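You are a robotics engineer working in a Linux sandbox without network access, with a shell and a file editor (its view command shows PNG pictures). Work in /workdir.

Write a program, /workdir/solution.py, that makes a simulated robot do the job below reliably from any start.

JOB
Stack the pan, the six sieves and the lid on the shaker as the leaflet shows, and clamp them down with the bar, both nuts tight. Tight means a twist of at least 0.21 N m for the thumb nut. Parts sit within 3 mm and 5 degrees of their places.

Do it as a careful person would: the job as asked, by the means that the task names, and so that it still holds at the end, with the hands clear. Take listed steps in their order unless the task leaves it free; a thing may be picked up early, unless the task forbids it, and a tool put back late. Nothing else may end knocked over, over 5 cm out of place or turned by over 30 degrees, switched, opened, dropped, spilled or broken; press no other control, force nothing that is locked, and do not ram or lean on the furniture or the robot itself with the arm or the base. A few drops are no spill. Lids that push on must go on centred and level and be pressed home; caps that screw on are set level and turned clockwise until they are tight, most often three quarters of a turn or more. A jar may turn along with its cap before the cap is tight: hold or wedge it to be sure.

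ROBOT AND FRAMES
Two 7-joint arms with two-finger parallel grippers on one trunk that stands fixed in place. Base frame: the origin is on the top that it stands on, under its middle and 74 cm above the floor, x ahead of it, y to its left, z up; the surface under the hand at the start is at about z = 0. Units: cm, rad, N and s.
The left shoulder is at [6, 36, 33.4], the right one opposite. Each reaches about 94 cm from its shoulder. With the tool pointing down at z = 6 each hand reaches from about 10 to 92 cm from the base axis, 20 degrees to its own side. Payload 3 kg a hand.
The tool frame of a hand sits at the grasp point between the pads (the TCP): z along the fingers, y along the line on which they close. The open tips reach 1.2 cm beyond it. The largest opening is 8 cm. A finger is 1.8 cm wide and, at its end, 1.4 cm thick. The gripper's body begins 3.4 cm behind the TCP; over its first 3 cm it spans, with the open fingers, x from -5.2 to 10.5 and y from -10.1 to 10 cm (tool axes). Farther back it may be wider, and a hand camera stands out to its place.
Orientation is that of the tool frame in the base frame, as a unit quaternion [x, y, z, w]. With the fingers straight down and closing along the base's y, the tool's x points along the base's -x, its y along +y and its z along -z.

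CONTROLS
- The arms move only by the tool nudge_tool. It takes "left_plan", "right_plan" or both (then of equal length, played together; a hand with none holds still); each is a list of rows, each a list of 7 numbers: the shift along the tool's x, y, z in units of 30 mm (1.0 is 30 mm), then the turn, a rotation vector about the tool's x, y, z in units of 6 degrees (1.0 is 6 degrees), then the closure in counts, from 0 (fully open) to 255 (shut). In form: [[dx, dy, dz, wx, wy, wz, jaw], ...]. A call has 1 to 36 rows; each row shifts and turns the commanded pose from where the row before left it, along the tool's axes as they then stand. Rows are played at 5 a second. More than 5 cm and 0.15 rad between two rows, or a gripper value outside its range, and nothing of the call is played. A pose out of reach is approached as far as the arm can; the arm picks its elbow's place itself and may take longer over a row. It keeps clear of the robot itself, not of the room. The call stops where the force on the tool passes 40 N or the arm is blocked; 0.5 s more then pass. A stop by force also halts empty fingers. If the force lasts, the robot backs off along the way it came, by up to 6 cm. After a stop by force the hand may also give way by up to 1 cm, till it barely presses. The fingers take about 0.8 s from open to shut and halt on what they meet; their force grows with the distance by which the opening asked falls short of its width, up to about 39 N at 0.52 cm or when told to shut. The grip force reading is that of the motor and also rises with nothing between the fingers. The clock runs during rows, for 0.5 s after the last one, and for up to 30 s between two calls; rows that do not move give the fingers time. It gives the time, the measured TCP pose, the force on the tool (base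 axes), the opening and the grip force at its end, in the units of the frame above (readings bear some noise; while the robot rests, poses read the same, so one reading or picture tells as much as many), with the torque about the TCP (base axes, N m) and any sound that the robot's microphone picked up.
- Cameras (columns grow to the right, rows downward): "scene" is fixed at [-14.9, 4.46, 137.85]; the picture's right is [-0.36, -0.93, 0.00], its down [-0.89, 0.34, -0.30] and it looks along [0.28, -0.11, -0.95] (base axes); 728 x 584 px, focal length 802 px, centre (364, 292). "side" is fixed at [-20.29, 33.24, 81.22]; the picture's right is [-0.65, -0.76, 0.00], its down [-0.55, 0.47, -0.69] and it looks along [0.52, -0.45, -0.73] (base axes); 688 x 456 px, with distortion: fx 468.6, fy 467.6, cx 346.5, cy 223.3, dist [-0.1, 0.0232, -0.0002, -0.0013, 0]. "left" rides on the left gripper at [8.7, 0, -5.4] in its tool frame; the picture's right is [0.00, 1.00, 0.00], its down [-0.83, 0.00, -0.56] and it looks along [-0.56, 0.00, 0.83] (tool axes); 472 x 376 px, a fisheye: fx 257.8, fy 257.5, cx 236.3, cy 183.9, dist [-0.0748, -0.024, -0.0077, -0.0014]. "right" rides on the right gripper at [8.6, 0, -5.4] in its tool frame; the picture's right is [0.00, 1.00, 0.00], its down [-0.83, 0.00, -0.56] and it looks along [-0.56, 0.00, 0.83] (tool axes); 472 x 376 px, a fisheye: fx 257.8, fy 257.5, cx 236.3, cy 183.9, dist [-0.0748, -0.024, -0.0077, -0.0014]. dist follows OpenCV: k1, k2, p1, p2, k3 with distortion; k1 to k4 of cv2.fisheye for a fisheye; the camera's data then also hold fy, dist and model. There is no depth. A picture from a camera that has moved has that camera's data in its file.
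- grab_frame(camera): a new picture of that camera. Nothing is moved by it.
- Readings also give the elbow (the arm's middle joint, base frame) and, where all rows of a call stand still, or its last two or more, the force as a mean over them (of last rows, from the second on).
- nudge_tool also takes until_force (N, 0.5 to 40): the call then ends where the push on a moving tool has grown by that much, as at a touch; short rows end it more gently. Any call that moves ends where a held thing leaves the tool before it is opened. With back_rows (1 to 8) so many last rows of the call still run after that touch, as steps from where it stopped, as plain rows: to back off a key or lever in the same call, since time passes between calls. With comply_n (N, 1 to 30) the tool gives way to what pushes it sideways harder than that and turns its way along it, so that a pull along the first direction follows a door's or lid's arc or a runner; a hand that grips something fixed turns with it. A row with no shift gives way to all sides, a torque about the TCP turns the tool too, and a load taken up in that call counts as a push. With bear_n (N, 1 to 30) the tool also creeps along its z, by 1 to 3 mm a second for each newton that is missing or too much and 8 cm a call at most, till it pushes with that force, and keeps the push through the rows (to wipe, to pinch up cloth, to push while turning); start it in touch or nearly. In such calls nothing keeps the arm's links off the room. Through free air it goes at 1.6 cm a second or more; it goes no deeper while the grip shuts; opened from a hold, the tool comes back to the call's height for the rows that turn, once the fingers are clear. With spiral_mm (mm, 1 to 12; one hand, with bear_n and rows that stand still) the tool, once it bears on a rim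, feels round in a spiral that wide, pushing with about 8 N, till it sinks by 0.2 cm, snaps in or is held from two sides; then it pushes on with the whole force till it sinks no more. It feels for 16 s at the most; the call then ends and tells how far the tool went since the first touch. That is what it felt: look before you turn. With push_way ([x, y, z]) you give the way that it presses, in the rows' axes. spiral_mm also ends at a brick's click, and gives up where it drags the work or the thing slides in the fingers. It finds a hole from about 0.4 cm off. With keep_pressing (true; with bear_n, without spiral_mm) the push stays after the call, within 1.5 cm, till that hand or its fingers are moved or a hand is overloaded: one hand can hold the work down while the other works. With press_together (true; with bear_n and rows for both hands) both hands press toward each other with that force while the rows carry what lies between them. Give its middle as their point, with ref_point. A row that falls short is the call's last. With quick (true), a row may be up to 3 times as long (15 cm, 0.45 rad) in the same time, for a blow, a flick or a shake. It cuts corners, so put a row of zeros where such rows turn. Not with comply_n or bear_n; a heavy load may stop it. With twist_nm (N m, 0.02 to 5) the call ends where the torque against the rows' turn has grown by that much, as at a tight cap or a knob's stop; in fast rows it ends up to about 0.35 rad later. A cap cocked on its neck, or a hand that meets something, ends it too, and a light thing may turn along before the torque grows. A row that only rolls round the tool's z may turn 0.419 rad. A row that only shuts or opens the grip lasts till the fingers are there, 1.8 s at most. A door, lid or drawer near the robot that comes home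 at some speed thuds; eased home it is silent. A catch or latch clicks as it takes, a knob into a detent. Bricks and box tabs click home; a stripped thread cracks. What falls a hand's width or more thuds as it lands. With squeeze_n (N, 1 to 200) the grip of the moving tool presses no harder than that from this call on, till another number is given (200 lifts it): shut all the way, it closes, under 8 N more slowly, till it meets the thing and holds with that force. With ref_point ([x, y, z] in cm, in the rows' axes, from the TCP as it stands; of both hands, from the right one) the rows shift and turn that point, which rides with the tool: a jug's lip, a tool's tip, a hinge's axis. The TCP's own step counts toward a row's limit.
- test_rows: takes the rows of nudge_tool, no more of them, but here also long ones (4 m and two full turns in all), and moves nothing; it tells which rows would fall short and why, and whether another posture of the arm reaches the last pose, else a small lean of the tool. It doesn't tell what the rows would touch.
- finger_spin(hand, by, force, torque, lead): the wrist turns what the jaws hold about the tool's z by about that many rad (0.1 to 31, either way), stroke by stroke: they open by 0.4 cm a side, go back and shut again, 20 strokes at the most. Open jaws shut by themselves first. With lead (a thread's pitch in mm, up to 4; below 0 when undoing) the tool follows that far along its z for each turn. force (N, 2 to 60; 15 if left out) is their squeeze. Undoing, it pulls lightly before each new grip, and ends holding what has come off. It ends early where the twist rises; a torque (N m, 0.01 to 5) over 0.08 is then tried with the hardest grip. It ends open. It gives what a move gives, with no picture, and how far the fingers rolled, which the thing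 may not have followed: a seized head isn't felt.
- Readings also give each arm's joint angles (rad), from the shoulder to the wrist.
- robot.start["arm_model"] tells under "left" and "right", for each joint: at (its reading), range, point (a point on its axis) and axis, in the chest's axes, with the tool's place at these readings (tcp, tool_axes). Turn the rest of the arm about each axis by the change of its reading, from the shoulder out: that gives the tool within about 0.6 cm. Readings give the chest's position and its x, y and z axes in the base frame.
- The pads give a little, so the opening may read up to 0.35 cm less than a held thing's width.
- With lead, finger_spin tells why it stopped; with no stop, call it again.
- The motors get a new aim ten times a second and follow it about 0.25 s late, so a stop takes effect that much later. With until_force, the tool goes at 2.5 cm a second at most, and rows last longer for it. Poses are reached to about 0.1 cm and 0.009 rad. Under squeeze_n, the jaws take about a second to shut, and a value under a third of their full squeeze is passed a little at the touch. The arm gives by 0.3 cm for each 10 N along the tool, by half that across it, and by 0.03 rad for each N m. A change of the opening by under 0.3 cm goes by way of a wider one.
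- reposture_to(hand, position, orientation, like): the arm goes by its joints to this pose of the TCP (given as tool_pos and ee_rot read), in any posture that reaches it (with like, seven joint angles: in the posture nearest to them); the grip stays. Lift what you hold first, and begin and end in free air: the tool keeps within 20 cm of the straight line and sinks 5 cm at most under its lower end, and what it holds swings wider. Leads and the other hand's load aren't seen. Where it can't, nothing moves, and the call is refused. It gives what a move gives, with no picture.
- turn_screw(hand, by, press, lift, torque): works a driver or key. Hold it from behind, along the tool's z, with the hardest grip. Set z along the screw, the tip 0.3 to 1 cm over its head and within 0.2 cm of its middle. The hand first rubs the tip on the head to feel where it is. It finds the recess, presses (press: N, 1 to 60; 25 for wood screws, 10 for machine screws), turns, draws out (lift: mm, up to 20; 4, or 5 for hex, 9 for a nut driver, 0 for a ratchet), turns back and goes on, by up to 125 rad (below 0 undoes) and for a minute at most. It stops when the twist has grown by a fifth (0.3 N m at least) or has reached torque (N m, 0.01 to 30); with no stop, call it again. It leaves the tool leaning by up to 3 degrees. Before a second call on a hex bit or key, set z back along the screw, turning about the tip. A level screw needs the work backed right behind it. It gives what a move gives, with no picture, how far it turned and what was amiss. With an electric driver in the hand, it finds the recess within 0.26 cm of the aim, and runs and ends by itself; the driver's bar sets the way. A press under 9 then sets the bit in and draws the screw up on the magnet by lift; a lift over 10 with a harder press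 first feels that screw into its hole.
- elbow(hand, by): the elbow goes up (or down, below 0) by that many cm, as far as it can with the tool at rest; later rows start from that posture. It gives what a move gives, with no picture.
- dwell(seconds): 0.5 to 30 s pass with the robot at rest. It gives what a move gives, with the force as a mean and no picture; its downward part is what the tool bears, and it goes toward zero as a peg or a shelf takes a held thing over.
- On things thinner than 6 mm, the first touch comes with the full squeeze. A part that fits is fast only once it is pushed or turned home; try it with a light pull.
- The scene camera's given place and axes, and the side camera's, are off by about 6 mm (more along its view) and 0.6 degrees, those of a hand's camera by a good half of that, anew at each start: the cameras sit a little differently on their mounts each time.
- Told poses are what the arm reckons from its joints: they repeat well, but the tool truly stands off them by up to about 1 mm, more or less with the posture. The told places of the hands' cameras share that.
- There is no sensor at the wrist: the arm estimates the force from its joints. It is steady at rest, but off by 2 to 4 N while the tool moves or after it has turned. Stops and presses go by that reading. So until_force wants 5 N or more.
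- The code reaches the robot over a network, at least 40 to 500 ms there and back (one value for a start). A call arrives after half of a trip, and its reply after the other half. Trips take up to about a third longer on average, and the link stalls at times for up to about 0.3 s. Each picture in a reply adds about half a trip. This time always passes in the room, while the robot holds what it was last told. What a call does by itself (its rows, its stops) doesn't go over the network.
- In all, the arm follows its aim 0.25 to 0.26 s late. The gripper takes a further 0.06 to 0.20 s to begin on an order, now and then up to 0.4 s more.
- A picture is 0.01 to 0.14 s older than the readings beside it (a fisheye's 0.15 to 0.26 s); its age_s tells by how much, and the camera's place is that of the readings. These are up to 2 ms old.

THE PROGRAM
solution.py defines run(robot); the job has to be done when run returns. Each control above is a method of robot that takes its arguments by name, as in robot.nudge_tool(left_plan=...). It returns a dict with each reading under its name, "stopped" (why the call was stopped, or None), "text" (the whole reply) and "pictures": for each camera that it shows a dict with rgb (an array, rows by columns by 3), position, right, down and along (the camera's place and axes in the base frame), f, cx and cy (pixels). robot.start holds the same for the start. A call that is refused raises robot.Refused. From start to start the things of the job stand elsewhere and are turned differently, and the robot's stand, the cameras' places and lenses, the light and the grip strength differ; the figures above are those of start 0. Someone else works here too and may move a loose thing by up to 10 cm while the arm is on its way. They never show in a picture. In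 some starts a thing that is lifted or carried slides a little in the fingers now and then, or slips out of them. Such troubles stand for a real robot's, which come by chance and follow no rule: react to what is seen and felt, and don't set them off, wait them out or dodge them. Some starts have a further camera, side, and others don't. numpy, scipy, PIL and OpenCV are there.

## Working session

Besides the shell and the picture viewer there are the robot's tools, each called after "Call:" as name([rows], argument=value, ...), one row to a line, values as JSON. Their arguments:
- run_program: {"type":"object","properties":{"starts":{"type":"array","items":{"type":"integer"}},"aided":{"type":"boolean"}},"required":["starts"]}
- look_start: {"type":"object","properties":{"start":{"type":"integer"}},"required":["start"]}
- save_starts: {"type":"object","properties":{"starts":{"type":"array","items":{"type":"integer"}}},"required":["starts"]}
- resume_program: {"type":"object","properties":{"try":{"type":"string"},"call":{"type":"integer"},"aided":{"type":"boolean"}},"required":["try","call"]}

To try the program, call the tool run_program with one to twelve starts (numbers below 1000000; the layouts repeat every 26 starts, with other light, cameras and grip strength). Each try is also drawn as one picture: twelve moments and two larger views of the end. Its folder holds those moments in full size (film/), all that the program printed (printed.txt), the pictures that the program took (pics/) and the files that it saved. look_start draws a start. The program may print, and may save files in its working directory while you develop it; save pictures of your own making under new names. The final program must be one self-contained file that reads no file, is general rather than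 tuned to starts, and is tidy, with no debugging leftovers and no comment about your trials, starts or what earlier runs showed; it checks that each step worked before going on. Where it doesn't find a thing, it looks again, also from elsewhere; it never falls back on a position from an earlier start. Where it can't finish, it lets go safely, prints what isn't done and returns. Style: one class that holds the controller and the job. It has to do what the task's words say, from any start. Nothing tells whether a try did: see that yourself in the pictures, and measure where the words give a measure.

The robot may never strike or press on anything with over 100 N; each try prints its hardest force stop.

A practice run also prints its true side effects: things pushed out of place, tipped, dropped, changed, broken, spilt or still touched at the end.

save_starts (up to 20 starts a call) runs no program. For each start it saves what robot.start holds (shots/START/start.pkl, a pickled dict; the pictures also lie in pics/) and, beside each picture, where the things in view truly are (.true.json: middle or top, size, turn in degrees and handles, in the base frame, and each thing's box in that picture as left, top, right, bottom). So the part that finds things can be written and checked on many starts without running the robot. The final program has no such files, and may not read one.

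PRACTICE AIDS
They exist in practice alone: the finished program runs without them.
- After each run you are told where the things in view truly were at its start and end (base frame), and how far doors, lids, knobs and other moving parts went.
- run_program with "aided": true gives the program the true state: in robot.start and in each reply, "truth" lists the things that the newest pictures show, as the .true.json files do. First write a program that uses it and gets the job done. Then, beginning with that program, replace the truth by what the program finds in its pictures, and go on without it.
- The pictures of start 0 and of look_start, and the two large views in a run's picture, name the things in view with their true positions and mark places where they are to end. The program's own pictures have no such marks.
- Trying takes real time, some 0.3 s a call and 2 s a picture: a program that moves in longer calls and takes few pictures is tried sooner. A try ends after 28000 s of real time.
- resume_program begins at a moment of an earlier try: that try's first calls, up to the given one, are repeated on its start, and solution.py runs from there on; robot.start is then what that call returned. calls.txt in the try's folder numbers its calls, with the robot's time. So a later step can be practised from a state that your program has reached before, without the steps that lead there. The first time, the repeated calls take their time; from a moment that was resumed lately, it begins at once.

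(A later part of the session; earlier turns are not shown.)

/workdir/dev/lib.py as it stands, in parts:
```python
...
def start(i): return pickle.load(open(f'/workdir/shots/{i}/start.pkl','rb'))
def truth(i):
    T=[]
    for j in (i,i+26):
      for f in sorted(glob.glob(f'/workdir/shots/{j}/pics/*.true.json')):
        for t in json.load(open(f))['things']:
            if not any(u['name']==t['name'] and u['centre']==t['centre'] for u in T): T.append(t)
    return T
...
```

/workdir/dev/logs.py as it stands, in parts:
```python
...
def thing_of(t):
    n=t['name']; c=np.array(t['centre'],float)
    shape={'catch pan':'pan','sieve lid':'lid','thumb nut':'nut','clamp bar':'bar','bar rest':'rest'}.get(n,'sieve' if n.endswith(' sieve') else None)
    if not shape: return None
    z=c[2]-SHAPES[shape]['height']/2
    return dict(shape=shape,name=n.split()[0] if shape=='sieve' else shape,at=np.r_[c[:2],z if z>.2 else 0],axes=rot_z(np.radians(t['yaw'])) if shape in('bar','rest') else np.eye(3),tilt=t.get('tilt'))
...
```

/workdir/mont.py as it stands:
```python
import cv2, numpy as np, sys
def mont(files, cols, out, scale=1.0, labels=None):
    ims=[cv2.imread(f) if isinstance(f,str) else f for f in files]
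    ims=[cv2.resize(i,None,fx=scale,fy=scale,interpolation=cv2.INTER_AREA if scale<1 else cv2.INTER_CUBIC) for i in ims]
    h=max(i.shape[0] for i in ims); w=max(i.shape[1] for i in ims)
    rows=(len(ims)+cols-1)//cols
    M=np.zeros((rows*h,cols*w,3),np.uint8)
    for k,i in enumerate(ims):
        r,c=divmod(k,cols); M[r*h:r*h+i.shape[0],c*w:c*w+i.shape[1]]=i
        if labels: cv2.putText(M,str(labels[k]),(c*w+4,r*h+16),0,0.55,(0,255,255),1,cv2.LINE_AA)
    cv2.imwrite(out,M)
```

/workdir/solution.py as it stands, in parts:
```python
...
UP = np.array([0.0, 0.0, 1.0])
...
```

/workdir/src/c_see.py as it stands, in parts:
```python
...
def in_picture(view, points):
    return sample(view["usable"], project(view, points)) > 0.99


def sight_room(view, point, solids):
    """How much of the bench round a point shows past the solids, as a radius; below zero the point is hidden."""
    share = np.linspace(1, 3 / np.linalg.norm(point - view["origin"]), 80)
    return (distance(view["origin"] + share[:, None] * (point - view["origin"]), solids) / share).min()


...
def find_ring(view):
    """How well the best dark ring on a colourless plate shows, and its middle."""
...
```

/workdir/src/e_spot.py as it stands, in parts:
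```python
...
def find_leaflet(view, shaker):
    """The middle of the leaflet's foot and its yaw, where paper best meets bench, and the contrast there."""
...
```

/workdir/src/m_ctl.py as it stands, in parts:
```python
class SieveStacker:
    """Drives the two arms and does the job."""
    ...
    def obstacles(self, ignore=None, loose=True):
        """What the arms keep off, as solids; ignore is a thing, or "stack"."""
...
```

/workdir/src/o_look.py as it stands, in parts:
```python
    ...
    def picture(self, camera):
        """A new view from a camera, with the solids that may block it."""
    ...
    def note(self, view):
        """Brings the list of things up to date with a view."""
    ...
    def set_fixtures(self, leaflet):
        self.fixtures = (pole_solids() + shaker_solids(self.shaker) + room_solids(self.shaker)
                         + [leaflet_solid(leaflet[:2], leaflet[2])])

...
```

```bash
cd /workdir; cat src/m_ctl.py src/n_plan.py
```

```text
class SieveStacker:
    """Drives the two arms and does the job."""

    def __init__(self, robot):
        self.robot = robot
        self.state = robot.start
        self.aim = {hand: self.pose(hand) for hand in HANDS}
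        self.opening = {hand: 8.0 for hand in HANDS}
        self.held = {hand: None for hand in HANDS}
        self.things = []
        self.fixtures = pole_solids()
        self.mounts = {camera: np.zeros(6) for camera in (*HANDS, "scene")}
        self.shaker = None
        self.shaker_for = {}
        self.failed = []
        self.placed = []
        self.seats = {}
        self.working = None
        self.trail = {hand: [] for hand in HANDS}

    # ------------------------------------------------------------ readings

    def joints(self, hand):
        return np.array(self.state[hand + "_joint angles"], float)

    def pose(self, hand):
        return (np.array(self.state[hand + "_tool_pos"], float),
                Rotation.from_quat(self.state[hand + "_ee_rot"]).as_matrix())

    def width(self, hand):
        return self.state[hand + "_width"]

    # ------------------------------------------------------------ free room

    def obstacles(self, ignore=None, loose=True):
        """What the arms keep off, as solids; ignore is a thing, or "stack"."""
        solids = self.fixtures + [s for thing in self.things if loose and thing is not ignore for s in thing_solids(thing)]
        if self.placed and ignore != "stack":
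            top = max(SEAT[name] for name in self.placed) + 3
            half = (1.5, STUD_SPAN if "bar" in self.placed else 1.5, top - 1.3)
            solids.append(solid(np.r_[self.shaker[:2], 0], half, 1.3, rot_z(self.shaker[2])))
        return solids

    def tool_balls(self, hand):
        """The hand, its fingers and what they hold."""
        load = self.held[hand]
        return np.r_[hand_balls(SHAPES[load["shape"]]["width"]), load_balls(load)] if load else hand_balls(self.opening[hand])

    def clearance(self, hand, q, solids, tool_balls, other_q=PARKED):
        """The room to spare in each of the postures q (..., 7); below zero the arm comes too near something."""
        centres, radii, link = arm_balls(hand, q, tool_balls)
        fingers = np.arange(len(link)) >= len(link) - len(tool_balls) + len(HAND_BALLS)
        room = np.minimum(distance(centres, solids), np.where(fingers, np.inf, centres[..., 2]))
        room -= radii + np.where(fingers, FINGER_GAP, np.take(LINK_GAP, link))
        others, other_radii, other_link = arm_balls(OTHER[hand], other_q, hand_balls(8))
        far, near = link >= 5, link < 2
        return np.minimum.reduce([
            room[..., link > 0].min(-1),
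            ball_gaps(centres, radii, others, other_radii + np.where(other_link < 2, SELF_GAP, 4)),
            ball_gaps(centres[..., far, :], radii[far], centres[..., near, :], radii[near] + SELF_GAP),
            ball_gaps(centres[..., link >= 3, :], radii[link >= 3], FOOT_BALLS[:, :3], FOOT_BALLS[:, 3])])

    def approaches(self, goals, solids, tool_balls, lines=((0, 0, 0),)):
        """Ways to come in a straight line to one of the goals, roughly the best first.

        A goal is a dict with hand, point, axes and cost. A way adds the shift (back) and the turn to where that
        line begins, and the posture (top) there. Each of the lines to try is a rise, a level shift square to
        the jaws and a change of the lean.
        """
        choices = []
        balls = np.array([goal["point"] + tool_balls[:, :3] @ goal["axes"].T for goal in goals]).reshape(-1, len(tool_balls), 3)
        off_feet = ball_gaps(balls, tool_balls[:, 3], FOOT_BALLS[:, :3], FOOT_BALLS[:, 3]) > 0
        for goal, room in zip(goals, (distance(balls, solids) - tool_balls[:, 3]).min(1) * off_feet):
            if room > FINGER_GAP:
                q = postures(goal["hand"], goal["point"], goal["axes"])
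                q = q[np.argsort(strain(q))[:60:3]]
                setbacks = sum(2 * (abs(q - top).max(1) < 1.0) for hand, top in self.failed if hand == goal["hand"])
                choices += [(cost, goal, row) for cost, row in zip(strain(q) + goal["cost"] + 2 / (0.3 + room) + setbacks, q)]
        choices.sort(key=lambda choice: choice[0])
        for first in range(0, min(len(choices), 1800), 60):
            ways = []
            for hand in HANDS:
                batch = [choice for choice in choices[first:first + 60] if choice[1]["hand"] == hand]
                q = np.reshape([choice[2] for choice in batch], (-1, 7))
                left = np.flatnonzero(self.clearance(hand, q, solids, tool_balls) > 0)
                for rank, (rise, aside, lean) in enumerate(lines):
                    if not len(left):
                        break
                    jaws = np.array([batch[k][1]["axes"][:, 1] for k in left])
                    back, turn = rise * UP + aside * np.cross(jaws, UP), -lean * jaws
                    path = follow(hand, q[left], back, turn, steps=int(np.linalg.norm(back[0]) / 2.5) + 1)
                    room = self.clearance(hand, path, solids, tool_balls).min(0)
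                    good = (room > 0) & within_limits(path).all(0) & within_limits(path[-1], at_rest=True)
                    for k in np.flatnonzero(good):
                        cost, goal, _ = batch[left[k]]
                        cost += (strain(path[:, k]).max() / 2 + 0.2 * rank + 0.3 / (0.5 + room[k])
                                 + 0.05 * abs(path[-1, k] - self.joints(hand)).sum())
                        ways.append(dict(goal, back=back[k], turn=turn[k], top=path[-1, k], cost=cost))
                    left = left[~good]
            yield from sorted(ways, key=lambda way: way["cost"])

    def line_is_free(self, hand, point, axes, ignore=None):
        start, start_axes = self.aim[hand]
        path = follow(hand, self.joints(hand)[None], point - start, turn_between(start_axes, axes))
        room = self.clearance(hand, path, self.obstacles(ignore), hand_balls(self.opening[hand] or self.width(hand)))
        return room.min() > -0.25

    def route(self, hand, goal, ceiling):
        """Postures that lead the arm to the goal along free straight lines in its joints, or None.

        A load is carried no higher than the ceiling.
        """
        solids, tool_balls = self.obstacles(), self.tool_balls(hand)
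        nodes = ends = np.array([self.joints(hand), goal])

        def room(q):
            return self.clearance(hand, q, solids, tool_balls, self.joints(OTHER[hand]))

        def upright(q):
            tcp, axes = tool_pose(hand, q)
            return (axes[..., 2, 2] < -0.2) & (tcp[..., 2] < ceiling) if self.held[hand] else axes[..., 2, 2] < 0.5

        end_room, end_tcp = np.minimum(room(ends) - 0.2, ROUTE_GAP), tool_pose(hand, ends)[0]
        vias = [[swing, lean, 0, bend, 0, np.pi - lean - bend + tip, ends[:, 6].mean()]
                for swing in np.linspace(-1.5, 1.5, 7) for lean, bend, tip in ((-0.2, 1.9, 0), (0.3, 1.3, 0), (-0.8, 2.1, 0.3))]
        for shift in ((0, 0, 12), (10, 0, 10), (8, 8, 8), (8, -8, 8)):
            vias += list(follow(hand, ends, shift, steps=3)[-1])
        vias, tested, chance = np.array(vias + self.trail[hand][-6:]), {}, np.random.default_rng(len(self.failed))
        for spread in (0.25, 0.4, 0.6, 0.6):
            nodes = np.r_[nodes, vias[within_limits(vias, at_rest=True) & upright(vias) & (room(vias) > ROUTE_GAP)][:50]]
            lengths = np.linalg.norm((nodes[:, None] - nodes) * [1, 1, 1, 1, 0.5, 0.5, 0.1], axis=2) + 0.5
            for _ in range(50):
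                for (a, b), free in tested.items():
                    lengths[a, b] = lengths[b, a] = lengths[a, b] * free
                reach, before = dijkstra(lengths, indices=1, return_predecessors=True)
                if np.isinf(reach[0]):
                    break
                stops = [0]
                while stops[-1] != 1:
                    stops.append(before[stops[-1]])
                for a, b in zip(stops, stops[1:]):
                    if (a, b) not in tested:
                        path = np.linspace(nodes[a], nodes[b], int(abs(nodes[a] - nodes[b]).max() / 0.06) + 2)
                        away = np.linalg.norm(tool_pose(hand, path)[0][:, None] - end_tcp, axis=2)
                        spare = np.minimum((end_room + np.maximum(away - 10, 0) / 10).min(1), ROUTE_GAP)
                        tested[a, b] = upright(path[1:]).all() and (room(path) > spare).all()
                    if not tested[a, b]:
                        break
                else:
                    return nodes[stops[1:]]
            share = np.clip(chance.uniform(-0.5, 1.5, (400, 1)), 0, 1)
            vias = ends[0] + share * (ends[1] - ends[0]) + chance.normal(0, spread, (400, 7))
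        return None

    # ------------------------------------------------------------ moves

    def take_reply(self, hand, reply):
        self.state = reply
        if self.held[hand] and ("left the tool" in (reply["stopped"] or "") or self.width(hand) < 0.5):
            print(f"The {self.held[hand]['shape']} slipped out of the {hand} hand.")
            self.held[hand] = None

    def nudge(self, hand, rows, **options):
        jaw = 255 if self.opening[hand] == 0 else round(255 * (1 - self.opening[hand] / 8))
        plan = [[float(v) for v in row] + [jaw] for row in rows]
        self.take_reply(hand, self.robot.nudge_tool(**{hand + "_plan": plan}, **options))

    def slide(self, hand, point, axes=None, step=3.5, **options):
        """Moves the tool in a straight line; tells whether it got there."""
        start, start_axes = self.aim[hand]
        axes = start_axes if axes is None else axes
        shift, turn = point - start, turn_between(start_axes, axes)
        count = int(min(35, max(np.linalg.norm(shift) / step, np.linalg.norm(turn) / 0.12))) + 1
        passed = rot_vec(np.outer(np.arange(count) / count, turn)) @ start_axes
        self.nudge(hand, np.c_[shift @ passed / 3, turn @ passed / np.radians(6)] / count, **options)
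        now, now_axes = self.pose(hand)
        there = (not self.state["stopped"] and np.linalg.norm(now - point) < 0.6
                 and np.linalg.norm(turn_between(now_axes, axes)) < 0.05)
        self.aim[hand] = (np.array(point, float), axes) if there else (now, now_axes)
        return there

    def set_opening(self, hand, opening, **options):
        self.opening[hand] = opening
        self.nudge(hand, np.zeros((1, 6)), **options)

    def swing(self, hand, q, halvings=2):
        """Moves the arm by its joints to a posture close by, in shorter steps where the robot refuses."""
        point, axes = tool_pose(hand, q)
        try:
            self.take_reply(hand, self.robot.reposture_to(hand=hand, position=point.tolist(), like=q.tolist(),
                                                          orientation=Rotation.from_matrix(axes).as_quat().tolist()))
        except self.robot.Refused:
            return halvings > 0 and all(self.swing(hand, stop, halvings - 1) for stop in ((self.joints(hand) + q) / 2, q))
        there = not self.state["stopped"] and np.linalg.norm(self.pose(hand)[0] - point) < 0.6
        self.aim[hand] = (point, axes) if there else self.pose(hand)
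        return there and abs(self.joints(hand) - q).max() < 0.45

    def travel(self, hand, goal):
        """Takes the arm through free air to a posture; tells whether it got there."""
        stops = self.route(hand, goal, 42) if self.held[hand] else None
        if stops is None:
            stops = self.route(hand, goal, np.inf)
        for stop in () if stops is None else stops:
            start = self.joints(hand)
            self.trail[hand].append(start)
            count = int((abs(stop - start) / [1.1, 1.1, 1.1, 1.1, 1.4, 1.4, 3.0]).max()) + 1
            if not all(self.swing(hand, q) for q in np.linspace(start, stop, count + 1)[1:]):
                return False
        return stops is not None

    def park(self, hand):
        return any(abs(self.joints(hand) - PARKED).max() < 0.2 or self.travel(hand, PARKED) for _ in range(2))

    def reach(self, ways):
        """Takes an arm to the top of the first of the ways that it can get to, and returns that way."""
        loads, known = dict(self.held), len(self.failed)
        for way in islice(ways, 40):
            hand = way["hand"]
            if any(failed == hand and abs(top - way["top"]).max() < 0.3 for failed, top in self.failed[known:]):
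                continue
            there = self.park(OTHER[hand]) and self.travel(hand, way["top"])
            if self.held[hand] is not loads[hand]:
                return None
            if there:
                return way
            self.failed.append((hand, way["top"]))
            if len(self.failed) > known + 6:
                break
        return None

    # ------------------------------------------------------------ choosing views, grips and spots

    def view_ways(self, target, heights, hands=HANDS, yaws=range(0, 360, 30)):
        """Ways to a pose from which a hand's camera looks aslant at a target."""
        goals = []
        for hand, height, yaw, slant in product(hands, heights, np.radians(yaws), (0.6, 0.9, 0.3)):
            point = np.r_[target[:2], height] - (slant * (height + 5.4 - target[2]) - 8.7) * rot_z(yaw)[:, 0]
            cost = height / 20 + 4 * abs(slant - 0.7) + 0.5 * (hand != self.working)
            goals.append(dict(hand=hand, point=point, axes=tool_axes(yaw), cost=cost))
        return self.approaches(goals, self.obstacles(), hand_balls(8))

    def seat_place(self, hand, name, offset=0.0):
        """Where a part's underside belongs, as that arm reckons it."""
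        shaker = self.shaker_for.get(hand, self.shaker)
        return np.r_[shaker[:2], SEAT[name]] + offset * rot_z(shaker[2])[:, 1]

    def seat_ways(self, hand, name, load, offset=0.0):
        """Ways to bring a load down on its seat on the shaker; offset is along the line of the rods."""
        at, goals = self.seat_place(hand, name, offset), []
        for yaw in np.radians((90, -90) if name == "bar" else (54, 126, -54, -126, 0, 180)):
            point, axes = tool_for(load, at, rot_z(self.shaker[2] + yaw))
            goals.append(dict(hand=hand, point=point, axes=axes, cost=0.0, yaw=self.shaker[2] + yaw))
        balls = hand_balls(SHAPES[load["shape"]]["width"] + 1.2)
        return self.approaches(goals, self.obstacles("stack"), balls, [(HOVER - goals[0]["point"][2], 0, 0)])

    def seat_cost(self, hand, name, load, offset):
        """How well this hand could seat a part gripped so; None where it can't."""
        key = (hand, name, load["lean"], load["shift"], offset)
        if key not in self.seats:
            way = next(self.seat_ways(hand, name, load, offset), None)
            self.seats[key] = way and way["cost"]
        return self.seats[key]

    def grip_ways(self, thing, name, offset, direct):
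        """Ways to grip a thing: so that it can go directly on to its seat, or else anyhow."""
        shape = thing["shape"]
        leans, shifts, rolls = GRIPS[shape if shape in GRIPS else "disc"][not direct]
        spins = (0, 180) if shape == "bar" else range(0, 360, 15 if direct else 10)
        goals = []
        for hand, lean, shift in product(HANDS, np.radians(leans), shifts):
            load = held_as(shape, lean, shift)
            onward = self.seat_cost(hand, name, load, offset) if direct else 0.0
            for spin, roll in product(np.radians(spins), np.radians(rolls)) if onward is not None else ():
                cost = onward + 2.5 * abs(lean) + 0.3 * abs(shift) + 8 * abs(roll) + 0.5 * (hand != self.working)
                goal = dict(hand=hand, cost=cost, load=load, spin=spin, roll=roll, direct=direct)
                goal["point"], goal["axes"] = grip_pose(thing, goal)
                goals.append(goal)
        return self.approaches(goals, self.obstacles(thing), hand_balls(SHAPES[shape]["opening"]), GRIP_LINES)

    def pick_ways(self, thing, name, offset):
        """An awkward direct grip gives way to shifting the thing to a better spot first."""
        direct = self.grip_ways(thing, name, offset, True)
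        first = list(islice(direct, 4))
        easy = [way for way in first if way["cost"] < AWKWARD or thing.get("shifted")]
        yield from easy
        yield from islice(self.grip_ways(thing, name, offset, False), 4)
        yield from first[len(easy):]

    def spot_ways(self, hand, name=None, offset=0.0):
        """Ways to set the load down on a free spot; with a name, one from which it can be taken on to that seat."""
        load, solids = self.held[hand], self.obstacles()
        spots = at_height(np.mgrid[-10:20:4, -40:44:4].reshape(2, -1).T + self.shaker[:2], 0.0)
        free = np.minimum(distance(spots + 2 * UP, solids), 12)
        reach = np.array([np.linalg.norm(spots[:, :2] - SHOULDER[h][:2], axis=1) for h in HANDS])
        awkward = (np.maximum(38 - reach, 0) + np.maximum(reach - 70, 0)).sum(0)
        for k in np.argsort(awkward / 2 - free)[:25]:
            if free[k] < SHAPES[load["shape"]]["radius"] + 2:
                continue
            goals = []
            for yaw in np.radians(np.arange(0, 360, 30)):
                point, axes = tool_for(load, spots[k], rot_z(yaw))
                goals.append(dict(hand=hand, point=point, axes=axes, cost=0.0, at=spots[k], yaw=yaw))
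            for way in islice(self.approaches(goals, solids, hand_balls(SHAPES[load["shape"]]["opening"]), GRIP_LINES[:2]), 1):
                there = dict(shape=load["shape"], at=spots[k], axes=rot_z(way["yaw"] * (load["shape"] == "bar")))
                if name is None or next(self.grip_ways(there, name, offset, True), None):
                    yield dict(way, thing=there)
```

```bash
cd /workdir; cat src/o_look.py src/p_job.py
```

```text
    # ------------------------------------------------------------ looking

    def picture(self, camera):
        """A new view from a camera, with the solids that may block it."""
        view = remounted(as_view(self.robot.grab_frame(camera=camera)["pictures"][camera]), self.mounts[camera])
        view["arms"] = [solid((6, y, 0), (0, 0, 12), 8.0) for y in (36, -36)]
        for hand in HANDS:
            centres, radii, _ = arm_balls(hand, self.joints(hand), self.tool_balls(hand))
            view["arms"] += [solid(centre, rounding=radius) for centre, radius in zip(centres, radii)]
        return view

    def look(self, camera):
        view = self.picture(camera)
        self.note(view)
        return view

    def note(self, view):
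        """Brings the list of things up to date with a view."""
        screens = view["arms"] + self.obstacles(loose=False)
        by_hand = view["model"] == "fisheye"

        def blur(at):
            return np.linalg.norm(at - view["origin"]) ** 2 / (100 * view["origin"][2]) if by_hand else 0.6

        def shows(at):
            return at[0] > -3 and blur(at) < 1.3 and sight_room(view, at, screens) > 0

        unseen = list(self.things)
        for found in spot_things(view, shows):
            if found["shape"] == "bar" and blur(found["at"]) < 0.55:
                found = fit_bar(view, found)
            elif found["shape"] in ("sieve", "lid", "nut"):
                found = fit_level(view, found, 0.45, 0.15)
            thing = next((old for old in unseen if same_thing(old, found)), None)
            if thing is None:
                thing = dict(found, votes={}, blur=np.inf, sightings=0)
                self.things.append(thing)
            unseen = [old for old in unseen if old is not thing]
            doubt = blur(found["at"])
            if doubt < 1.3 * thing["blur"] or np.linalg.norm((found["at"] - thing["at"])[:2]) > 2 * doubt + 0.5:
                thing.update(shape=found["shape"], at=found["at"], axes=found["axes"], blur=doubt)
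            thing["sightings"] += 1 + by_hand
            if found["shape"] == "sieve" and by_hand:
                for name, votes in band_votes(view, found).items():
                    thing["votes"][name] = thing["votes"].get(name, 0) + votes
            name_thing(thing)
        for thing in unseen:
            radius = min(SHAPES[thing["shape"]]["radius"], 5)
            rim = thing["at"] + (radius + 1) * rot_z(np.arange(6.0))[:, :, 0]
            if (by_hand and thing["shape"] not in ("rest", "tin") and blur(thing["at"]) < 0.55 and in_picture(view, rim).all()
                    and sight_room(view, thing["at"] + 1.5 * UP, screens) > radius + 0.5):
                self.forget(thing)

    def knows(self, thing):
        return any(other is thing for other in self.things)

    def forget(self, thing):
        self.things = [other for other in self.things if other is not thing]

    def locate_shaker(self):
        """Finds the shaker and the leaflet in the scene camera, and tells whether it did."""
        for hand in HANDS:
            self.park(hand)
        view = self.picture("scene")
        contrast, ring = find_ring(view)
        if contrast < 0.3:
            return False
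        self.shaker = np.r_[ring, 0.0]
        foot, _ = find_leaflet(view, self.shaker)
        self.set_fixtures(foot)
        self.note(view)
        views = []
        for hand in HANDS:
            views += self.calibrate_hand(hand, foot)
        if not self.shaker_for:
            return False
        shift = np.r_[self.shaker[:2] - ring, 0]
        self.mounts["scene"][:3] = shift @ view["axes"]
        self.set_fixtures(foot + shift)
        self.things = []
        for view in [remounted(view, self.mounts["scene"])] + views:
            self.note(view)
        return True

    def set_fixtures(self, leaflet):
        self.fixtures = (pole_solids() + shaker_solids(self.shaker) + room_solids(self.shaker)
                         + [leaflet_solid(leaflet[:2], leaflet[2])])

    def calibrate_hand(self, hand, leaflet):
        """Looks at the shaker from all sides and then from between its rods; returns the views, put right."""
        views, start, doubt = [], self.shaker, 0.2 if self.shaker_for else 1.5
        self.working = hand
        for yaw in range(0, 360, 90):
            if self.reach(self.view_ways(np.r_[self.shaker[:2], RING_TOP], (32, 40), [hand], (yaw, yaw - 30, yaw + 30))):
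                views.append(self.picture(hand))
        place, mount, matched = calibrate(views, start, doubt)
        if matched >= 2 or (matched and self.shaker_for):
            if not self.shaker_for:
                self.shaker = place
                self.set_fixtures(leaflet)
            self.shaker_for[hand] = place
            way = self.reach(chain(*(self.seat_ways(hand, "pan", held_as("pan", lean)) for lean in (0, -np.pi / 4))))
            if way:
                self.opening[hand] = 7.0
                for height in (12, 4.5):
                    self.slide(hand, way["point"] + height * UP)
                    views.append(self.picture(hand))
                self.slide(hand, way["point"] + way["back"])
                self.shaker_for[hand], mount, _ = calibrate(views, start, doubt)
            self.mounts[hand] = mount
        return [remounted(view, self.mounts[hand]) for view in views]

    def look_at(self, target, heights):
        way = self.reach(self.view_ways(target, heights))
        if way:
            self.look(way["hand"])

    def searches(self):
        """Looks from ever more places, pausing after each."""
        yield
        yield from self.read_bands()
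        for hand in HANDS:
            self.park(hand)
        for camera in ("scene", *HANDS):
            self.look(camera)
        yield
        yield from self.read_bands()
        for y, x in product((-15, 15, -40, 40), (-18, 0, 22)):
            self.look_at(np.r_[self.shaker[:2] + (x, y), 0], (30, 40))
            yield
            yield from self.read_bands()

    def read_bands(self):
        """Looks closely at each sieve or pan that has no name yet, pausing after each look."""
        for thing, heights in product(list(self.things), ((18, 26), (30, 40))):
            if thing["name"] is None and thing.get("reads", 0) < 4 and self.knows(thing):
                thing["reads"] = thing.get("reads", 0) + 1
                self.look_at(thing["at"], heights)
                yield

    def find(self, name):
        for _ in self.searches():
            found = [thing for thing in self.things if thing["name"] == name and thing.get("misses", 0) < 6]
            if found:
                return max(found, key=lambda thing: min(thing["sightings"], 6) - 2 * thing.get("misses", 0))
        return None

    # ------------------------------------------------------------ picking up and setting down

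    def examine(self, hand, thing):
        """Measures a thing from close by; tells whether it is there, and what it was taken for."""
        name, view = thing["name"], self.look(hand)
        if not self.knows(thing) or thing["name"] != name:
            return False
        fit = fit_bar(view, thing) if name == "bar" else fit_level(view, thing, 0.6)
        if fit["match"] < 0.4:
            self.forget(thing)
            return False
        thing.update(at=fit["at"], axes=fit["axes"])
        return True

    def grip(self, hand, thing, way):
        """From close above a thing: goes down and shuts the fingers on it; tells whether they hold it properly."""
        point, axes = grip_pose(thing, way)
        self.slide(hand, *back_along(way, point, axes, 3.5))
        if not self.slide(hand, point, axes, step=0.5, until_force=10):
            return False
        self.set_opening(hand, 0, squeeze_n=SQUEEZE)
        if abs(self.width(hand) + 0.1 - SHAPES[thing["shape"]]["width"]) > 0.4:
            self.set_opening(hand, SHAPES[thing["shape"]]["opening"])
            return False
        tcp, axes = self.pose(hand)
        self.held[hand] = dict(way["load"], at=(thing["at"] - tcp) @ axes * [1, 0, 1], thing=thing)
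        return True

    def take(self, thing, way):
        """From the top of a way: looks at the thing, grips it and lifts it; tells whether the hand then holds it."""
        hand, name = way["hand"], thing["name"]
        top = self.aim[hand]
        self.working, self.opening[hand] = hand, SHAPES[thing["shape"]]["opening"]

        def in_reach(back):
            point, axes = grip_pose(thing, way)
            return (self.knows(thing) and thing["name"] == name and np.linalg.norm(point - way["point"]) < 3
                    and np.linalg.norm(turn_between(axes, way["axes"])) < 0.3
                    and self.line_is_free(hand, *back_along(way, point, axes, back), thing))

        if np.linalg.norm(way["back"]) > 10:
            self.look(hand)
        if in_reach(7):
            low = back_along(way, *grip_pose(thing, way), 7)
            if self.slide(hand, *low) and self.examine(hand, thing) and in_reach(0):
                if self.grip(hand, thing, way):
                    self.forget(thing)
                else:
                    self.failed.append((hand, way["top"]))
                self.slide(hand, *back_along(way, *grip_pose(thing, way), 7), step=2)
            self.slide(hand, *top)
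        return self.held[hand] is not None

    def check_load(self, hand, view):
        self.held[hand].update(fit_load(view, self.held[hand], *self.pose(hand)))

    def let_go(self, hand, opening):
        self.held[hand] = None
        self.set_opening(hand, opening)

    def set_aside(self, hand, name=None, offset=0.0):
        """Sets the load down on a free spot of the bench."""
        for _ in range(4):
            load = self.held[hand]
            way = load and self.reach(chain(self.spot_ways(hand, name, offset), self.spot_ways(hand)))
            if not way:
                continue
            self.check_load(hand, self.look(hand))
            point, axes = tool_for(load, way["at"], rot_z(way["yaw"]))
            if distance(way["at"] + 2 * UP, self.obstacles()) < SHAPES[load["shape"]]["radius"] + 1:
                continue
            top = self.aim[hand]
            self.slide(hand, point + 4.5 * UP, axes)
            self.slide(hand, point + 1.2 * UP, step=0.5, until_force=10)
            self.slide(hand, point - 0.8 * UP, step=0.15, until_force=8)
            if self.held[hand]:
                self.let_go(hand, SHAPES[load["shape"]]["opening"])
                self.things.append(dict(load["thing"], **way["thing"], shifted=True, misses=0))
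            self.slide(hand, *top)

    def fetch(self, name, offset):
        """Picks a part up so that it can go on to its seat, shifting it first where needed; returns the hand."""
        for _ in range(12):
            thing = self.find(name)
            if thing is None:
                break
            way = self.reach(self.pick_ways(thing, name, offset))
            if not way or not self.take(thing, way):
                thing["misses"] = thing.get("misses", 0) + (1 if way else 3)
            elif way["direct"]:
                return way["hand"]
            else:
                self.set_aside(way["hand"], name, offset)
        return None

    # ------------------------------------------------------------ seating

    def aim_at_seat(self, hand, name, offset, view):
        """The seat's place, measured on what lies below where that shows."""
        at = self.seat_place(hand, name, offset)
        if name in ("bar", "nut") or self.held[hand]["lean"]:
            return at
        below = as_shaker(self.shaker_for.get(hand, self.shaker))
        if self.placed:
            below = dict(shape=shape_of(self.placed[-1]), at=self.seat_place(hand, self.placed[-1]), axes=np.eye(3))
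        fit = fit_level(view, below, 0.3)
        return np.r_[fit["at"][:2], at[2]] if fit["match"] > 0.4 else at

    def feel_for_seat(self, hand, point, clear):
        """Lowers the load till it touches; where that is too high, it tries round about and ends at the lowest place."""
        heights = []

        def touch(shift):
            self.slide(hand, point + shift + clear * UP, step=1.0)
            if self.held[hand]:
                self.slide(hand, point + shift - UP, step=0.15, until_force=8)
            return self.pose(hand)[0][2] - point[2]

        for shift in FEELERS:
            heights.append(touch(shift))
            if not self.held[hand] or heights[-1] < 0.18 or heights[-1] < max(heights) - 0.3:
                return
            clear = max(heights) + 0.6
            self.slide(hand, point + shift + clear * UP)
            if np.ptp(heights) > 0.3:
                break
        touch(FEELERS[np.argmin(heights) if np.ptp(heights) > 0.3 else 0])

    def inspect_seat(self, hand, name, at, yaw):
        """From above a seat: the part as it lies there, if it does, and whether it sits right."""
        view = self.picture(hand)
        part = dict(shape=shape_of(name), at=at, axes=rot_z(yaw * (name == "bar")))
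        lifts = twist_grid(np.eye(6)[:3], (1.2, 0.15), (1.2, 0.15), (0.6, 0.3)) + [0, 0, 0.6, 0, 0, 0]
        fits = [fit_pose(view, guess, np.diag([0.2, 0.2, 0.15, 0.04, 0.04, 0.02]))
                for guess in (fit_level(view, part, 0.3), search_pose(view, part, lifts))]
        fit = fits[1] if fits[1]["match"] > fits[0]["match"] + 0.05 else fits[0]
        off, tilt = fit["at"] - at, np.arccos(min(fit["axes"][2, 2], 1))
        if fit["match"] < 0.35:
            return None, False
        return fit, np.hypot(*off[:2]) < 0.35 and off[2] < 0.28 and tilt < 0.06

    def seat(self, hand, name, offset):
        """Takes the load to the shaker and seats it; tells whether it sits right."""
        load = self.held[hand]
        way = self.reach(self.seat_ways(hand, name, load, offset))
        if not way:
            self.set_aside(hand, name, offset)
            return False
        top, over, seated = self.aim[hand], way["point"] + min(7, way["back"][2]) * UP, False
        for _ in range(4):
            at = self.seat_place(hand, name, offset)
            self.slide(hand, over)
            if self.held[hand]:
                view = self.picture(hand)
                self.check_load(hand, view)
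                at = self.aim_at_seat(hand, name, offset, view)
                point, axes = tool_for(self.held[hand], at, rot_z(way["yaw"]))
                self.slide(hand, point + CLEAR.get(name, 1.3) * UP, axes)
                self.feel_for_seat(hand, point, CLEAR.get(name, 1.3))
            if name == "nut" and self.held[hand]:
                self.held[hand] = None
                self.tighten(hand, 8)
            self.let_go(hand, SHAPES[load["shape"]]["width"] + 1.2)
            self.slide(hand, self.aim[hand][0] * [1, 1, 0] + over * UP, step=1.5)
            self.slide(hand, over, way["axes"])
            part, seated = self.inspect_seat(hand, name, at - (name == "nut") * (SEAT["nut"] - NUT_HOME) * UP, way["yaw"])
            if seated or part is None:
                break
            again = dict(way, load=held_as(load["shape"], load["lean"], load["shift"]), roll=0, spin=way["yaw"])
            if not self.grip(hand, dict(load["thing"], at=part["at"], axes=np.eye(3)), again):
                break
        self.slide(hand, self.aim[hand][0] * [1, 1, 0] + over * UP)
        self.slide(hand, *top)
        self.set_aside(hand, name, offset)
        return seated

    def tighten(self, hand, calls):
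        """Turns the nut between the fingers till it is tight; returns how far it turned, or None if it never got tight."""
        turned = 0.0
        for _ in range(calls):
            self.state = self.robot.finger_spin(hand=hand, by=20, force=15, torque=NUT_TORQUE, lead=NUT_PITCH)
            self.aim[hand], self.opening[hand] = self.pose(hand), self.width(hand)
            turned += self.state["fingers rolled"]
            if "rose to the torque" in (self.state["stopped"] or ""):
                return turned
        return None

    def retighten(self, offset):
        """Goes back to a nut and turns it as far as it then goes; returns what tighten returns."""
        way = self.reach(chain(*(self.seat_ways(hand, "nut", held_as("nut"), offset) for hand in (self.working, OTHER[self.working]))))
        if not way:
            return None
        hand, turned = way["hand"], None
        top, self.opening[hand] = self.aim[hand], SHAPES["nut"]["opening"]
        self.slide(hand, way["point"] + 2.5 * UP)
        if self.slide(hand, way["point"] - (SEAT["nut"] - NUT_HOME) * UP, step=0.5, until_force=10):
            turned = self.tighten(hand, 4)
        self.slide(hand, self.aim[hand][0] + 5 * UP, step=1.5)
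        self.slide(hand, *top)
        return turned

    # ------------------------------------------------------------ the job

    def install(self, name, offset):
        for _ in range(5):
            hand = self.fetch(name, offset)
            if hand is None:
                return False
            if self.seat(hand, name, offset):
                self.placed.append(name)
                return True
        return False

    def clamp(self):
        """Tightening one nut rocks the bar under the other, so they take turns till one needs no more."""
        for offset in (STUD_SPAN, -STUD_SPAN) * 3:
            turned = self.retighten(offset)
            if turned is not None and turned < 1.0:
                return True
        return False

    def work(self):
        """Does the job; returns what is left undone."""
        if not any(self.locate_shaker() for _ in range(2)):
            return "the shaker was not found, so nothing is stacked"
        for name, offset in STEPS:
            if not self.install(name, offset):
                return "not in place: " + ", ".join(name for name, _ in STEPS[len(self.placed):])
        return None if self.clamp() else "the nuts are not known to be tight"

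    def run(self):
        try:
            undone = self.work()
        except self.robot.Refused as refusal:
            undone = f"the robot refused a move ({refusal}) after: {', '.join(self.placed) or 'nothing'}"
        for hand in HANDS:
            self.set_aside(hand)
            self.park(hand)
        print(f"Not done: {undone}." if undone else "The stack is built and clamped.")


def run(robot):
    SieveStacker(robot).run()
```

```bash
cd /workdir; cat dev/lib.py dev/e.py dev/logs.py dev/u4.py dev/aid.py
```

```text
import sys,pickle,time,json,glob
sys.path[:0]=['/workdir']
exec(''.join(open(f).read() for f in sorted(glob.glob('/workdir/src/[a-y]_*.py'))))
from mont import mont
np.set_printoptions(precision=2,suppress=True,linewidth=170)
def start(i): return pickle.load(open(f'/workdir/shots/{i}/start.pkl','rb'))
def truth(i):
    T=[]
    for j in (i,i+26):
      for f in sorted(glob.glob(f'/workdir/shots/{j}/pics/*.true.json')):
        for t in json.load(open(f))['things']:
            if not any(u['name']==t['name'] and u['centre']==t['centre'] for u in T): T.append(t)
    return T
SHK={0:(31,-8.5),1:(31,1.5),2:(31,-8.5),3:(31,-3.5),4:(31,-3.5),5:(31,-3.5),6:(31,-3.5),7:(31,6.5),8:(31,6.5),9:(31,-3.5),10:(31,6.5),11:(31,-3.5),12:(26,6.5),13:(31,16.5),14:(31,6.5),15:(31,46.5),16:(31,6.5),17:(31,-3.5),18:(31,16.5),19:(31,6.5),20:(31,6.5),21:(31,26.5),22:(26,31.5),23:(31,-3.5),24:(31,-8.5),25:(26,1.5)}

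SQUEEZE=30
LOG=[]
class Spy:
    def __init__(s,r): s.r=r; s.start=r.start; s.Refused=r.Refused; s.clock=0
    def __getattr__(s,n):
        def f(**k):
            try: o=getattr(s.r,n)(**k)
            except s.Refused as e:
                print('REFUSED',n,e,{a:np.round(b,2) if isinstance(b,list) else b for a,b in k.items() if 'plan' not in a}); s.bad=s.__dict__.get('bad',0)+1
                if s.bad>30: raise SystemExit
                raise
            if n!='grab_frame':
                h=k.get('hand') or ('left' if 'left_plan' in k else 'right')
                t=[l for l in o['text'].split('\n') if not l.startswith(('left_','right_','chest','clock','hardest press','stops so far')) and 'joints allow' not in l and not l.startswith('stopped in')]
                x=f" dq{abs(np.array(o[h+'_joint angles'])-k['like']).max():.2f}" if 'like' in k else ''
                print(n[:5],h[0],o[h+'_tool_pos'],'w',o[h+'_width'],'F',o[h+'_force'],f"dt{o['clock']-s.clock:.1f}"+x,(o['stopped'] or '')[:70],t or ''); s.clock=o['clock']
            return o
        return f
class Dev(SieveStacker):
    def snap(s,c,tag):
        r=s.robot.grab_frame(camera=c); LOG.append(dict(cam=c,tag=tag,pic=r['pictures'][c],state={k:v for k,v in s.state.items() if k not in('pictures','truth')},truth=r.get('truth'),aim=dict(s.aim),held=dict(s.held),shaker=s.shaker)); return r
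    def look(s,h): s.snap(h,'top')
    def knows(s,t): return True
    def examine(s,h,t):
        T,_=true_things(s.snap(h,'near '+t['name'])['truth']); T=[u for u in T if u['name']==t['name']]
        if not T: return False
        u=min(T,key=lambda u:np.linalg.norm(u['at']-t['at'])); d=np.linalg.norm(u['at']-t['at']); t.update(u)
        if d>.5: print('MOVED',t['name'],d)
        return d<1
    def check_load(s,h): s.snap(h,'load')
    def survey(s):
        for h in HANDS: s.park(h)
        T=[]
        for c in s.robot.start['pictures']: T+=[t for t in s.snap(c,'parked')['truth'] if not any(u['centre']==t['centre'] for u in T)]
        s.things,fix=true_things(T); s.things=[t for t in s.things if np.linalg.norm(t['at'][:2]-s.shaker[:2])>7]; return fix
    def find(s,n):
        if not any(t['name']==n for t in s.things): s.survey()
        return [t for t in s.things if t['name']==n][0]
    def calib(s,h):
        for yaw in (0,90,180,270):
            goals=[dict(hand=h,point=np.r_[s.shaker[:2],32]-rot_z(np.radians(yaw+d))[:,0]*a,axes=tool_axes(np.radians(yaw+d)),cost=abs(d)/30+abs(a-8)/8) for d in(0,-30,30) for a in(0,8,16)]
            if s.reach(s.approaches(goals,s.obstacles(),s.tool_balls(h))): s.snap(h,'calib')
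        s.opening[h]=7
        for lean in(0,-45):
            way=s.reach(s.seat_ways(h,'pan',held_as('pan',np.radians(lean))))
            if way:
                for z in (12,4.5): s.slide(h,way['point']+z*UP); s.snap(h,'calib low')
                s.slide(h,way['point']+way['back']); break
    def put(s,h,name,off):
        load=s.held[h]; way=s.reach(s.seat_ways(h,name,load,off)); p=way['point']; s.working=h
        print('PUT',name,p,np.degrees(way['yaw']),way['top']); s.snap(h,'carry '+name)
        if not s.holds(h): print('LOST carry',name); return False
        s.slide(h,p+{'bar':4,'nut':2.5}.get(name,1.5)*UP); r=s.snap(h,'above '+name)
        if not s.holds(h): print('LOST above',name); s.slide(h,p+way['back']); return False
        tp,ta=s.pose(h); t=min([t for t in r['truth'] if name in t['name']],key=lambda t:np.linalg.norm(t['centre']-tp))
        d=t['centre']-(tp+ta@(load['at']+load['axes'][:,2]*SHAPES[load['shape']]['height']/2)); print('INHAND',name,(d@ta).round(2),t['tilt'])
        if np.linalg.norm(d)>.2: p=p-d; s.slide(h,p+{'bar':4,'nut':2.5}.get(name,1.5)*UP)
        s.slide(h,p-1.2*UP,step=.15,until_force=8); print('TOUCH',name,(s.pose(h)[0]-p).round(2)); s.snap(h,'touch '+name)
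        s.held[h]=None; s.set_opening(h,SHAPES[load['shape']]['width']+1.2); s.slide(h,p+4*UP); r=s.snap(h,'placed '+name); s.slide(h,p+way['back'])
        print('TRUE',[(t['name'],t['centre'],t['tilt']) for t in r['truth'] if name in t['name']]); s.placed.append(name); return True
def run(robot):
    J=Dev(Spy(robot)); _,c=find_ring(as_view(robot.start['pictures']['scene'])); J.shaker=np.r_[np.round((c-[1,1.5])/5)*5+[1,1.5],0]; print(J.shaker)
    J.fixtures=shaker_solids(J.shaker)+room_solids(J.shaker)
    try:
        fix=J.survey(); J.fixtures+=fix
        if not any(f[4]==21 for f in fix): J.fixtures.append(leaflet_solid(J.shaker[:2]+[20.5,0],0.))
        for h in HANDS: J.calib(h)
        for name,off in [(n,0.) for n in ('pan',)+SIEVES+('lid','bar')]+[('nut',6.2),('nut',-6.2)]:
            for k in range(3):
                h=J.fetch(name,off)
                if h and J.put(h,name,off): break
        J.survey()
    finally:
        pickle.dump(LOG,open('log.pkl','wb')); print(' '*1500)
from lib import *
def load(run): return pickle.load(open(f'/workdir/runs/{run}/log.pkl','rb'))
def crop(l,at,half=80,K=3,gamma=.7,draw=None,v=None):
    v=v or as_view(l['pic']); im=cv2.resize(l['pic']['rgb'][:,:,::-1],None,fx=K,fy=K,interpolation=cv2.INTER_CUBIC)
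    im=(255*(im/255.)**gamma).astype(np.uint8)
    for P,col in draw or []:
        for u in (project(v,P)+.5)*K-.5: cv2.circle(im,(int(round(u[0])),int(round(u[1]))),0,col,-1)
    u=(project(v,np.array(at,float))*K).astype(int); H=half*K; im=cv2.copyMakeBorder(im,H+400,H+400,H+400,H+400,0)
    return im[u[1]+400:u[1]+400+2*H,u[0]+400:u[0]+400+2*H]
def tr(l,name,near=None):
    T=[t for t in l['truth'] if name in t['name'] and not (name=='bar' and 'rest' in t['name'])]
    if not T: return None
    near=l['state'][l['cam']+'_tool_pos'] if near is None and l['cam'] in HANDS else near
    return min(T,key=lambda t:np.linalg.norm(np.array(t['centre'])-near)) if near is not None else T[0]
CAL=pickle.load(open('/workdir/dev/calib.pkl','rb'))
def view(run,l):
    v=as_view(l['pic']); return remounted(v,CAL[int(run.split('start')[1])][l['cam']][1]) if l['cam'] in HANDS else v
def thing_of(t):
    n=t['name']; c=np.array(t['centre'],float)
    shape={'catch pan':'pan','sieve lid':'lid','thumb nut':'nut','clamp bar':'bar','bar rest':'rest'}.get(n,'sieve' if n.endswith(' sieve') else None)
    if not shape: return None
    z=c[2]-SHAPES[shape]['height']/2
    return dict(shape=shape,name=n.split()[0] if shape=='sieve' else shape,at=np.r_[c[:2],z if z>.2 else 0],axes=rot_z(np.radians(t['yaw'])) if shape in('bar','rest') else np.eye(3),tilt=t.get('tilt'))
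def pts(v,t): return t['at']+seen_outline(v,t)[0]@t['axes'].T
from lib import *
exec(open('aid.py').read())
class FR: pass
for i in (range(26) if len(sys.argv)<2 else map(int,sys.argv[1:])):
    r=FR(); r.start=dict(start(i)); 
    for h in HANDS: r.start[h+'_joint angles']=PARKED
    J=SieveStacker(r); J.things,fix=true_things(truth(i)); J.shaker=np.r_[SHK[i],0.]
    if i==15: fix.append(leaflet_solid((51.6,46.5),0.))
    J.fixtures=fix+shaker_solids(J.shaker)+room_solids(J.shaker)
    t0=time.time(); o=[]; offs=[6.35,-6.35]
    for name in ('pan',)+SIEVES+('lid','bar','nut','nut'):
        t=[t for t in J.things if t['name']==name][0]; off=offs.pop() if name=='nut' else 0.
        w=next(J.pick_ways(t,name,off),None); J.things=[u for u in J.things if u is not t]
        if not w: o.append(name+':NONE'); continue
        h=J.working=w['hand']; s=f"{name[:3]}:{h[0]}{np.degrees(w['load']['lean']):.0f}"+(f"s{w['load']['shift']:.1f}" if w['load']['shift'] else '')+(f"r{w['back'][2]:.0f},{np.hypot(*w['back'][:2]):.0f}" if w['back'][2]<28 else '')+('R' if w['roll'] else '')+f"/{w['cost']:.1f}"
        if J.route(h,w['top']) is None: s+='!NOROUTE'
        J.held[h]=w['load']; r.start[h+'_joint angles']=w['top']; J.trail[h]=[PARKED]
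        w2=next(J.seat_ways(h,name,w['load'],off) if w['direct'] else J.spot_ways(h,name,off),None)
        if not w['direct']: s+='>RELAY'+(str(w2['at'][:2]) if w2 else 'NONE')
        if w2:
            rt=J.route(h,w2['top']); s+='!NOROUTE2' if rt is None else '+'*(len(rt)-1)
        J.held[h]=None; r.start[h+'_joint angles']=PARKED; J.placed.append(name)
        o.append(s)
    print(i,' '.join(o),round(time.time()-t0,1),flush=True)

import pickle, time
np.set_printoptions(precision=2, suppress=True, linewidth=170)
def true_things(T):
    out=[]; fix=[]
    for t in T:
        n=t['name']; c=np.array(t['centre'],float)
        shape={'catch pan':'pan','sieve lid':'lid','thumb nut':'nut','clamp bar':'bar','bar rest':'rest'}.get(n,'sieve' if n.endswith(' sieve') else None)
        if shape:
            ax=rot_z(np.radians(t['yaw'])) if shape in('bar','rest') else np.eye(3)
            z=c[2]-SHAPES[shape]['height']/2
            out.append(dict(shape=shape,name=n.split()[0] if shape=='sieve' else shape,at=np.r_[c[:2],z if z>.2 else 0],axes=ax))
        elif n=='leaflet':
            y=np.radians(t['yaw']+90); fix.append(leaflet_solid(c[:2]-10.3*np.array([np.cos(y),np.sin(y)]),y))
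        elif 'tin' in n: fix.append(solid((*c[:2],0),(0,0,6),3.9))
    return out,fix
```

```bash
cd /workdir/dev; cat > a1.py <<'EOF'
from logs import *
class FR: pass
def true_list(T):
    out=[]
    for t in T:
        u=thing_of(t)
        if u: out.append(u)
        elif 'tin' in t['name']: out.append(dict(shape='tin',name='tin',at=np.r_[t['centre'][:2],0]))
    return out
for i in (range(46) if len(sys.argv)<2 else map(int,sys.argv[1:])):
    S=start(i); r=FR(); r.start=S; r.grab_frame=lambda camera: dict(pictures=S['pictures'])
    J=SieveStacker(r); t0=time.time(); v=J.picture('scene'); c,ring=find_ring(v); J.shaker=np.r_[ring,0.]
    foot,_=find_leaflet(v,J.shaker); J.set_fixtures(foot); t1=time.time(); J.note(v); t2=time.time()
    T=true_list(truth(i%26)); o=[]; used=set()
    for t in J.things:
        d=[np.linalg.norm((u['at']-t['at'])[:2]) for u in T]; k=int(np.argmin(d))
        same=lambda a,b: a==b or {a,b}=={'pan','sieve'}
        ks=[k for k in np.argsort(d) if same(T[k]['shape'],t['shape']) and d[k]<3]
        if ks: used.add(ks[0])
        else: o.append(f"FALSE {t['shape']} {t['at'][:2]} {t['score']:.2f} near {T[k]['name']} {d[k]:.1f}")
    screens=v['arms']+J.obstacles(loose=False)
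    o+=[f"miss {u['name']} room {sight_room(v,u['at']+1.5*UP,screens):.1f}" for k,u in enumerate(T) if k not in used and in_picture(v,u['at'][None])[0]]
    print(i,len(used),f'{t1-t0:.1f} {t2-t1:.1f}',o)
EOF
python a1.py 2>&1 | tail -60
```

```text
0 11 1.0 1.5 ['miss green room 1.9', 'miss tin room -1.9']
1 11 1.0 1.5 ['FALSE rest [42.75 24.75] 0.83 near purple 13.1', 'miss tin room 4.2']
2 11 1.0 1.5 ['miss pan room 0.1', 'miss tin room -1.9']
3 12 0.9 1.5 []
4 12 0.9 1.5 ['miss tin room -1.7']
5 12 1.0 1.5 []
6 11 0.9 1.5 ['miss bar room 4.1']
7 12 0.9 1.5 ['FALSE tin [ 62.5  -38.75] 0.95 near lid 21.7']
8 11 0.9 1.5 ['FALSE sieve [45.17 37.12] 0.77 near yellow 3.1', 'FALSE tin [ 62. -37.] 0.95 near tin 3.4', 'miss yellow room 7.9', 'miss tin room 2.8']
9 11 0.9 1.5 ['FALSE tin [ 64.75 -50.  ] 0.92 near pan 22.0', 'FALSE rest [42.5  18.25] 0.80 near orange 9.3']
10 11 0.7 1.1 ['FALSE rest [43.  29.5] 0.84 near green 12.9', 'miss tin room 5.2']
11 12 0.9 1.6 ['miss tin room 3.0', 'miss tin room 0.0']
12 12 1.1 1.7 ['FALSE tin [ 59.75 -38.25] 0.94 near nut 22.5']
13 11 1.1 1.3 ['miss pan room 1.6']
14 12 0.9 1.5 ['miss tin room -8.7']
15 11 1.1 1.4 ['FALSE rest [43.25 69.5 ] 0.75 near bar 9.2', 'miss tin room 5.2']
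16 12 0.8 1.3 ['miss tin room 0.9']
17 12 0.9 1.4 []
18 12 0.9 1.4 ['miss tin room -4.0']
19 11 0.7 1.2 ['miss yellow room 1.7', 'miss tin room -3.5']
20 11 0.7 1.3 ['FALSE tin [ 65.   -39.25] 0.94 near nut 33.1', 'miss rest room 10.2']
21 9 0.6 1.0 ['miss blue room -4.8', 'miss bar room -5.3']
22 10 0.7 1.0 ['FALSE rest [39.5  59.75] 0.60 near bar 8.6', 'miss red room 0.8']
23 11 0.7 1.1 ['miss rest room 10.5']
24 11 0.9 1.4 ['miss rest room 10.8', 'miss tin room -5.1']
25 11 0.9 1.4 ['FALSE rest [32.25 31.25] 0.66 near bar 11.2']
26 12 0.9 1.5 ['miss rest room -2.5']
27 11 0.9 1.4 ['FALSE rest [43.75 26.  ] 0.81 near purple 14.2', 'miss tin room 6.0']
28 12 0.8 1.3 []
29 12 0.9 1.4 []
30 12 0.9 1.4 ['miss tin room -1.3']
31 11 0.9 1.5 ['FALSE sieve [ 67.85 -53.14] 0.63 near lid 28.9', 'miss nut room 1.0']
32 12 0.9 1.5 ['miss tin room 1.7']
33 12 0.9 1.5 ['FALSE tin [ 66.25 -38.  ] 0.95 near lid 23.5']
34 13 0.9 1.1 []
35 11 0.6 1.0 ['FALSE tin [ 64.5  -49.25] 0.94 near pan 21.2', 'FALSE rest [42.25 19.25] 0.84 near bar 9.0']
36 11 0.7 1.0 ['FALSE rest [43.75 31.  ] 0.82 near bar 11.9', 'miss tin room 4.2']
37 12 0.7 1.0 ['miss tin room 4.8']
38 12 0.7 1.0 []
39 12 0.6 1.1 []
40 13 0.9 1.4 []
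41 6 0.9 1.3 ['FALSE rest [42.5 71. ] 0.77 near bar 9.3', 'miss purple room -9.0', 'miss yellow room 0.7', 'miss orange room -6.8', 'miss red room 1.1', 'miss lid room -2.2', 'miss bar room -0.0', 'miss tin room 0.0']
42 12 0.9 1.4 ['miss tin room -3.7']
43 12 0.9 1.3 ['FALSE tin [ 65.   -48.25] 0.89 near nut 22.9']
44 12 0.7 1.0 ['miss tin room -5.3']
45 12 0.6 1.2 ['miss tin room 4.0']
```

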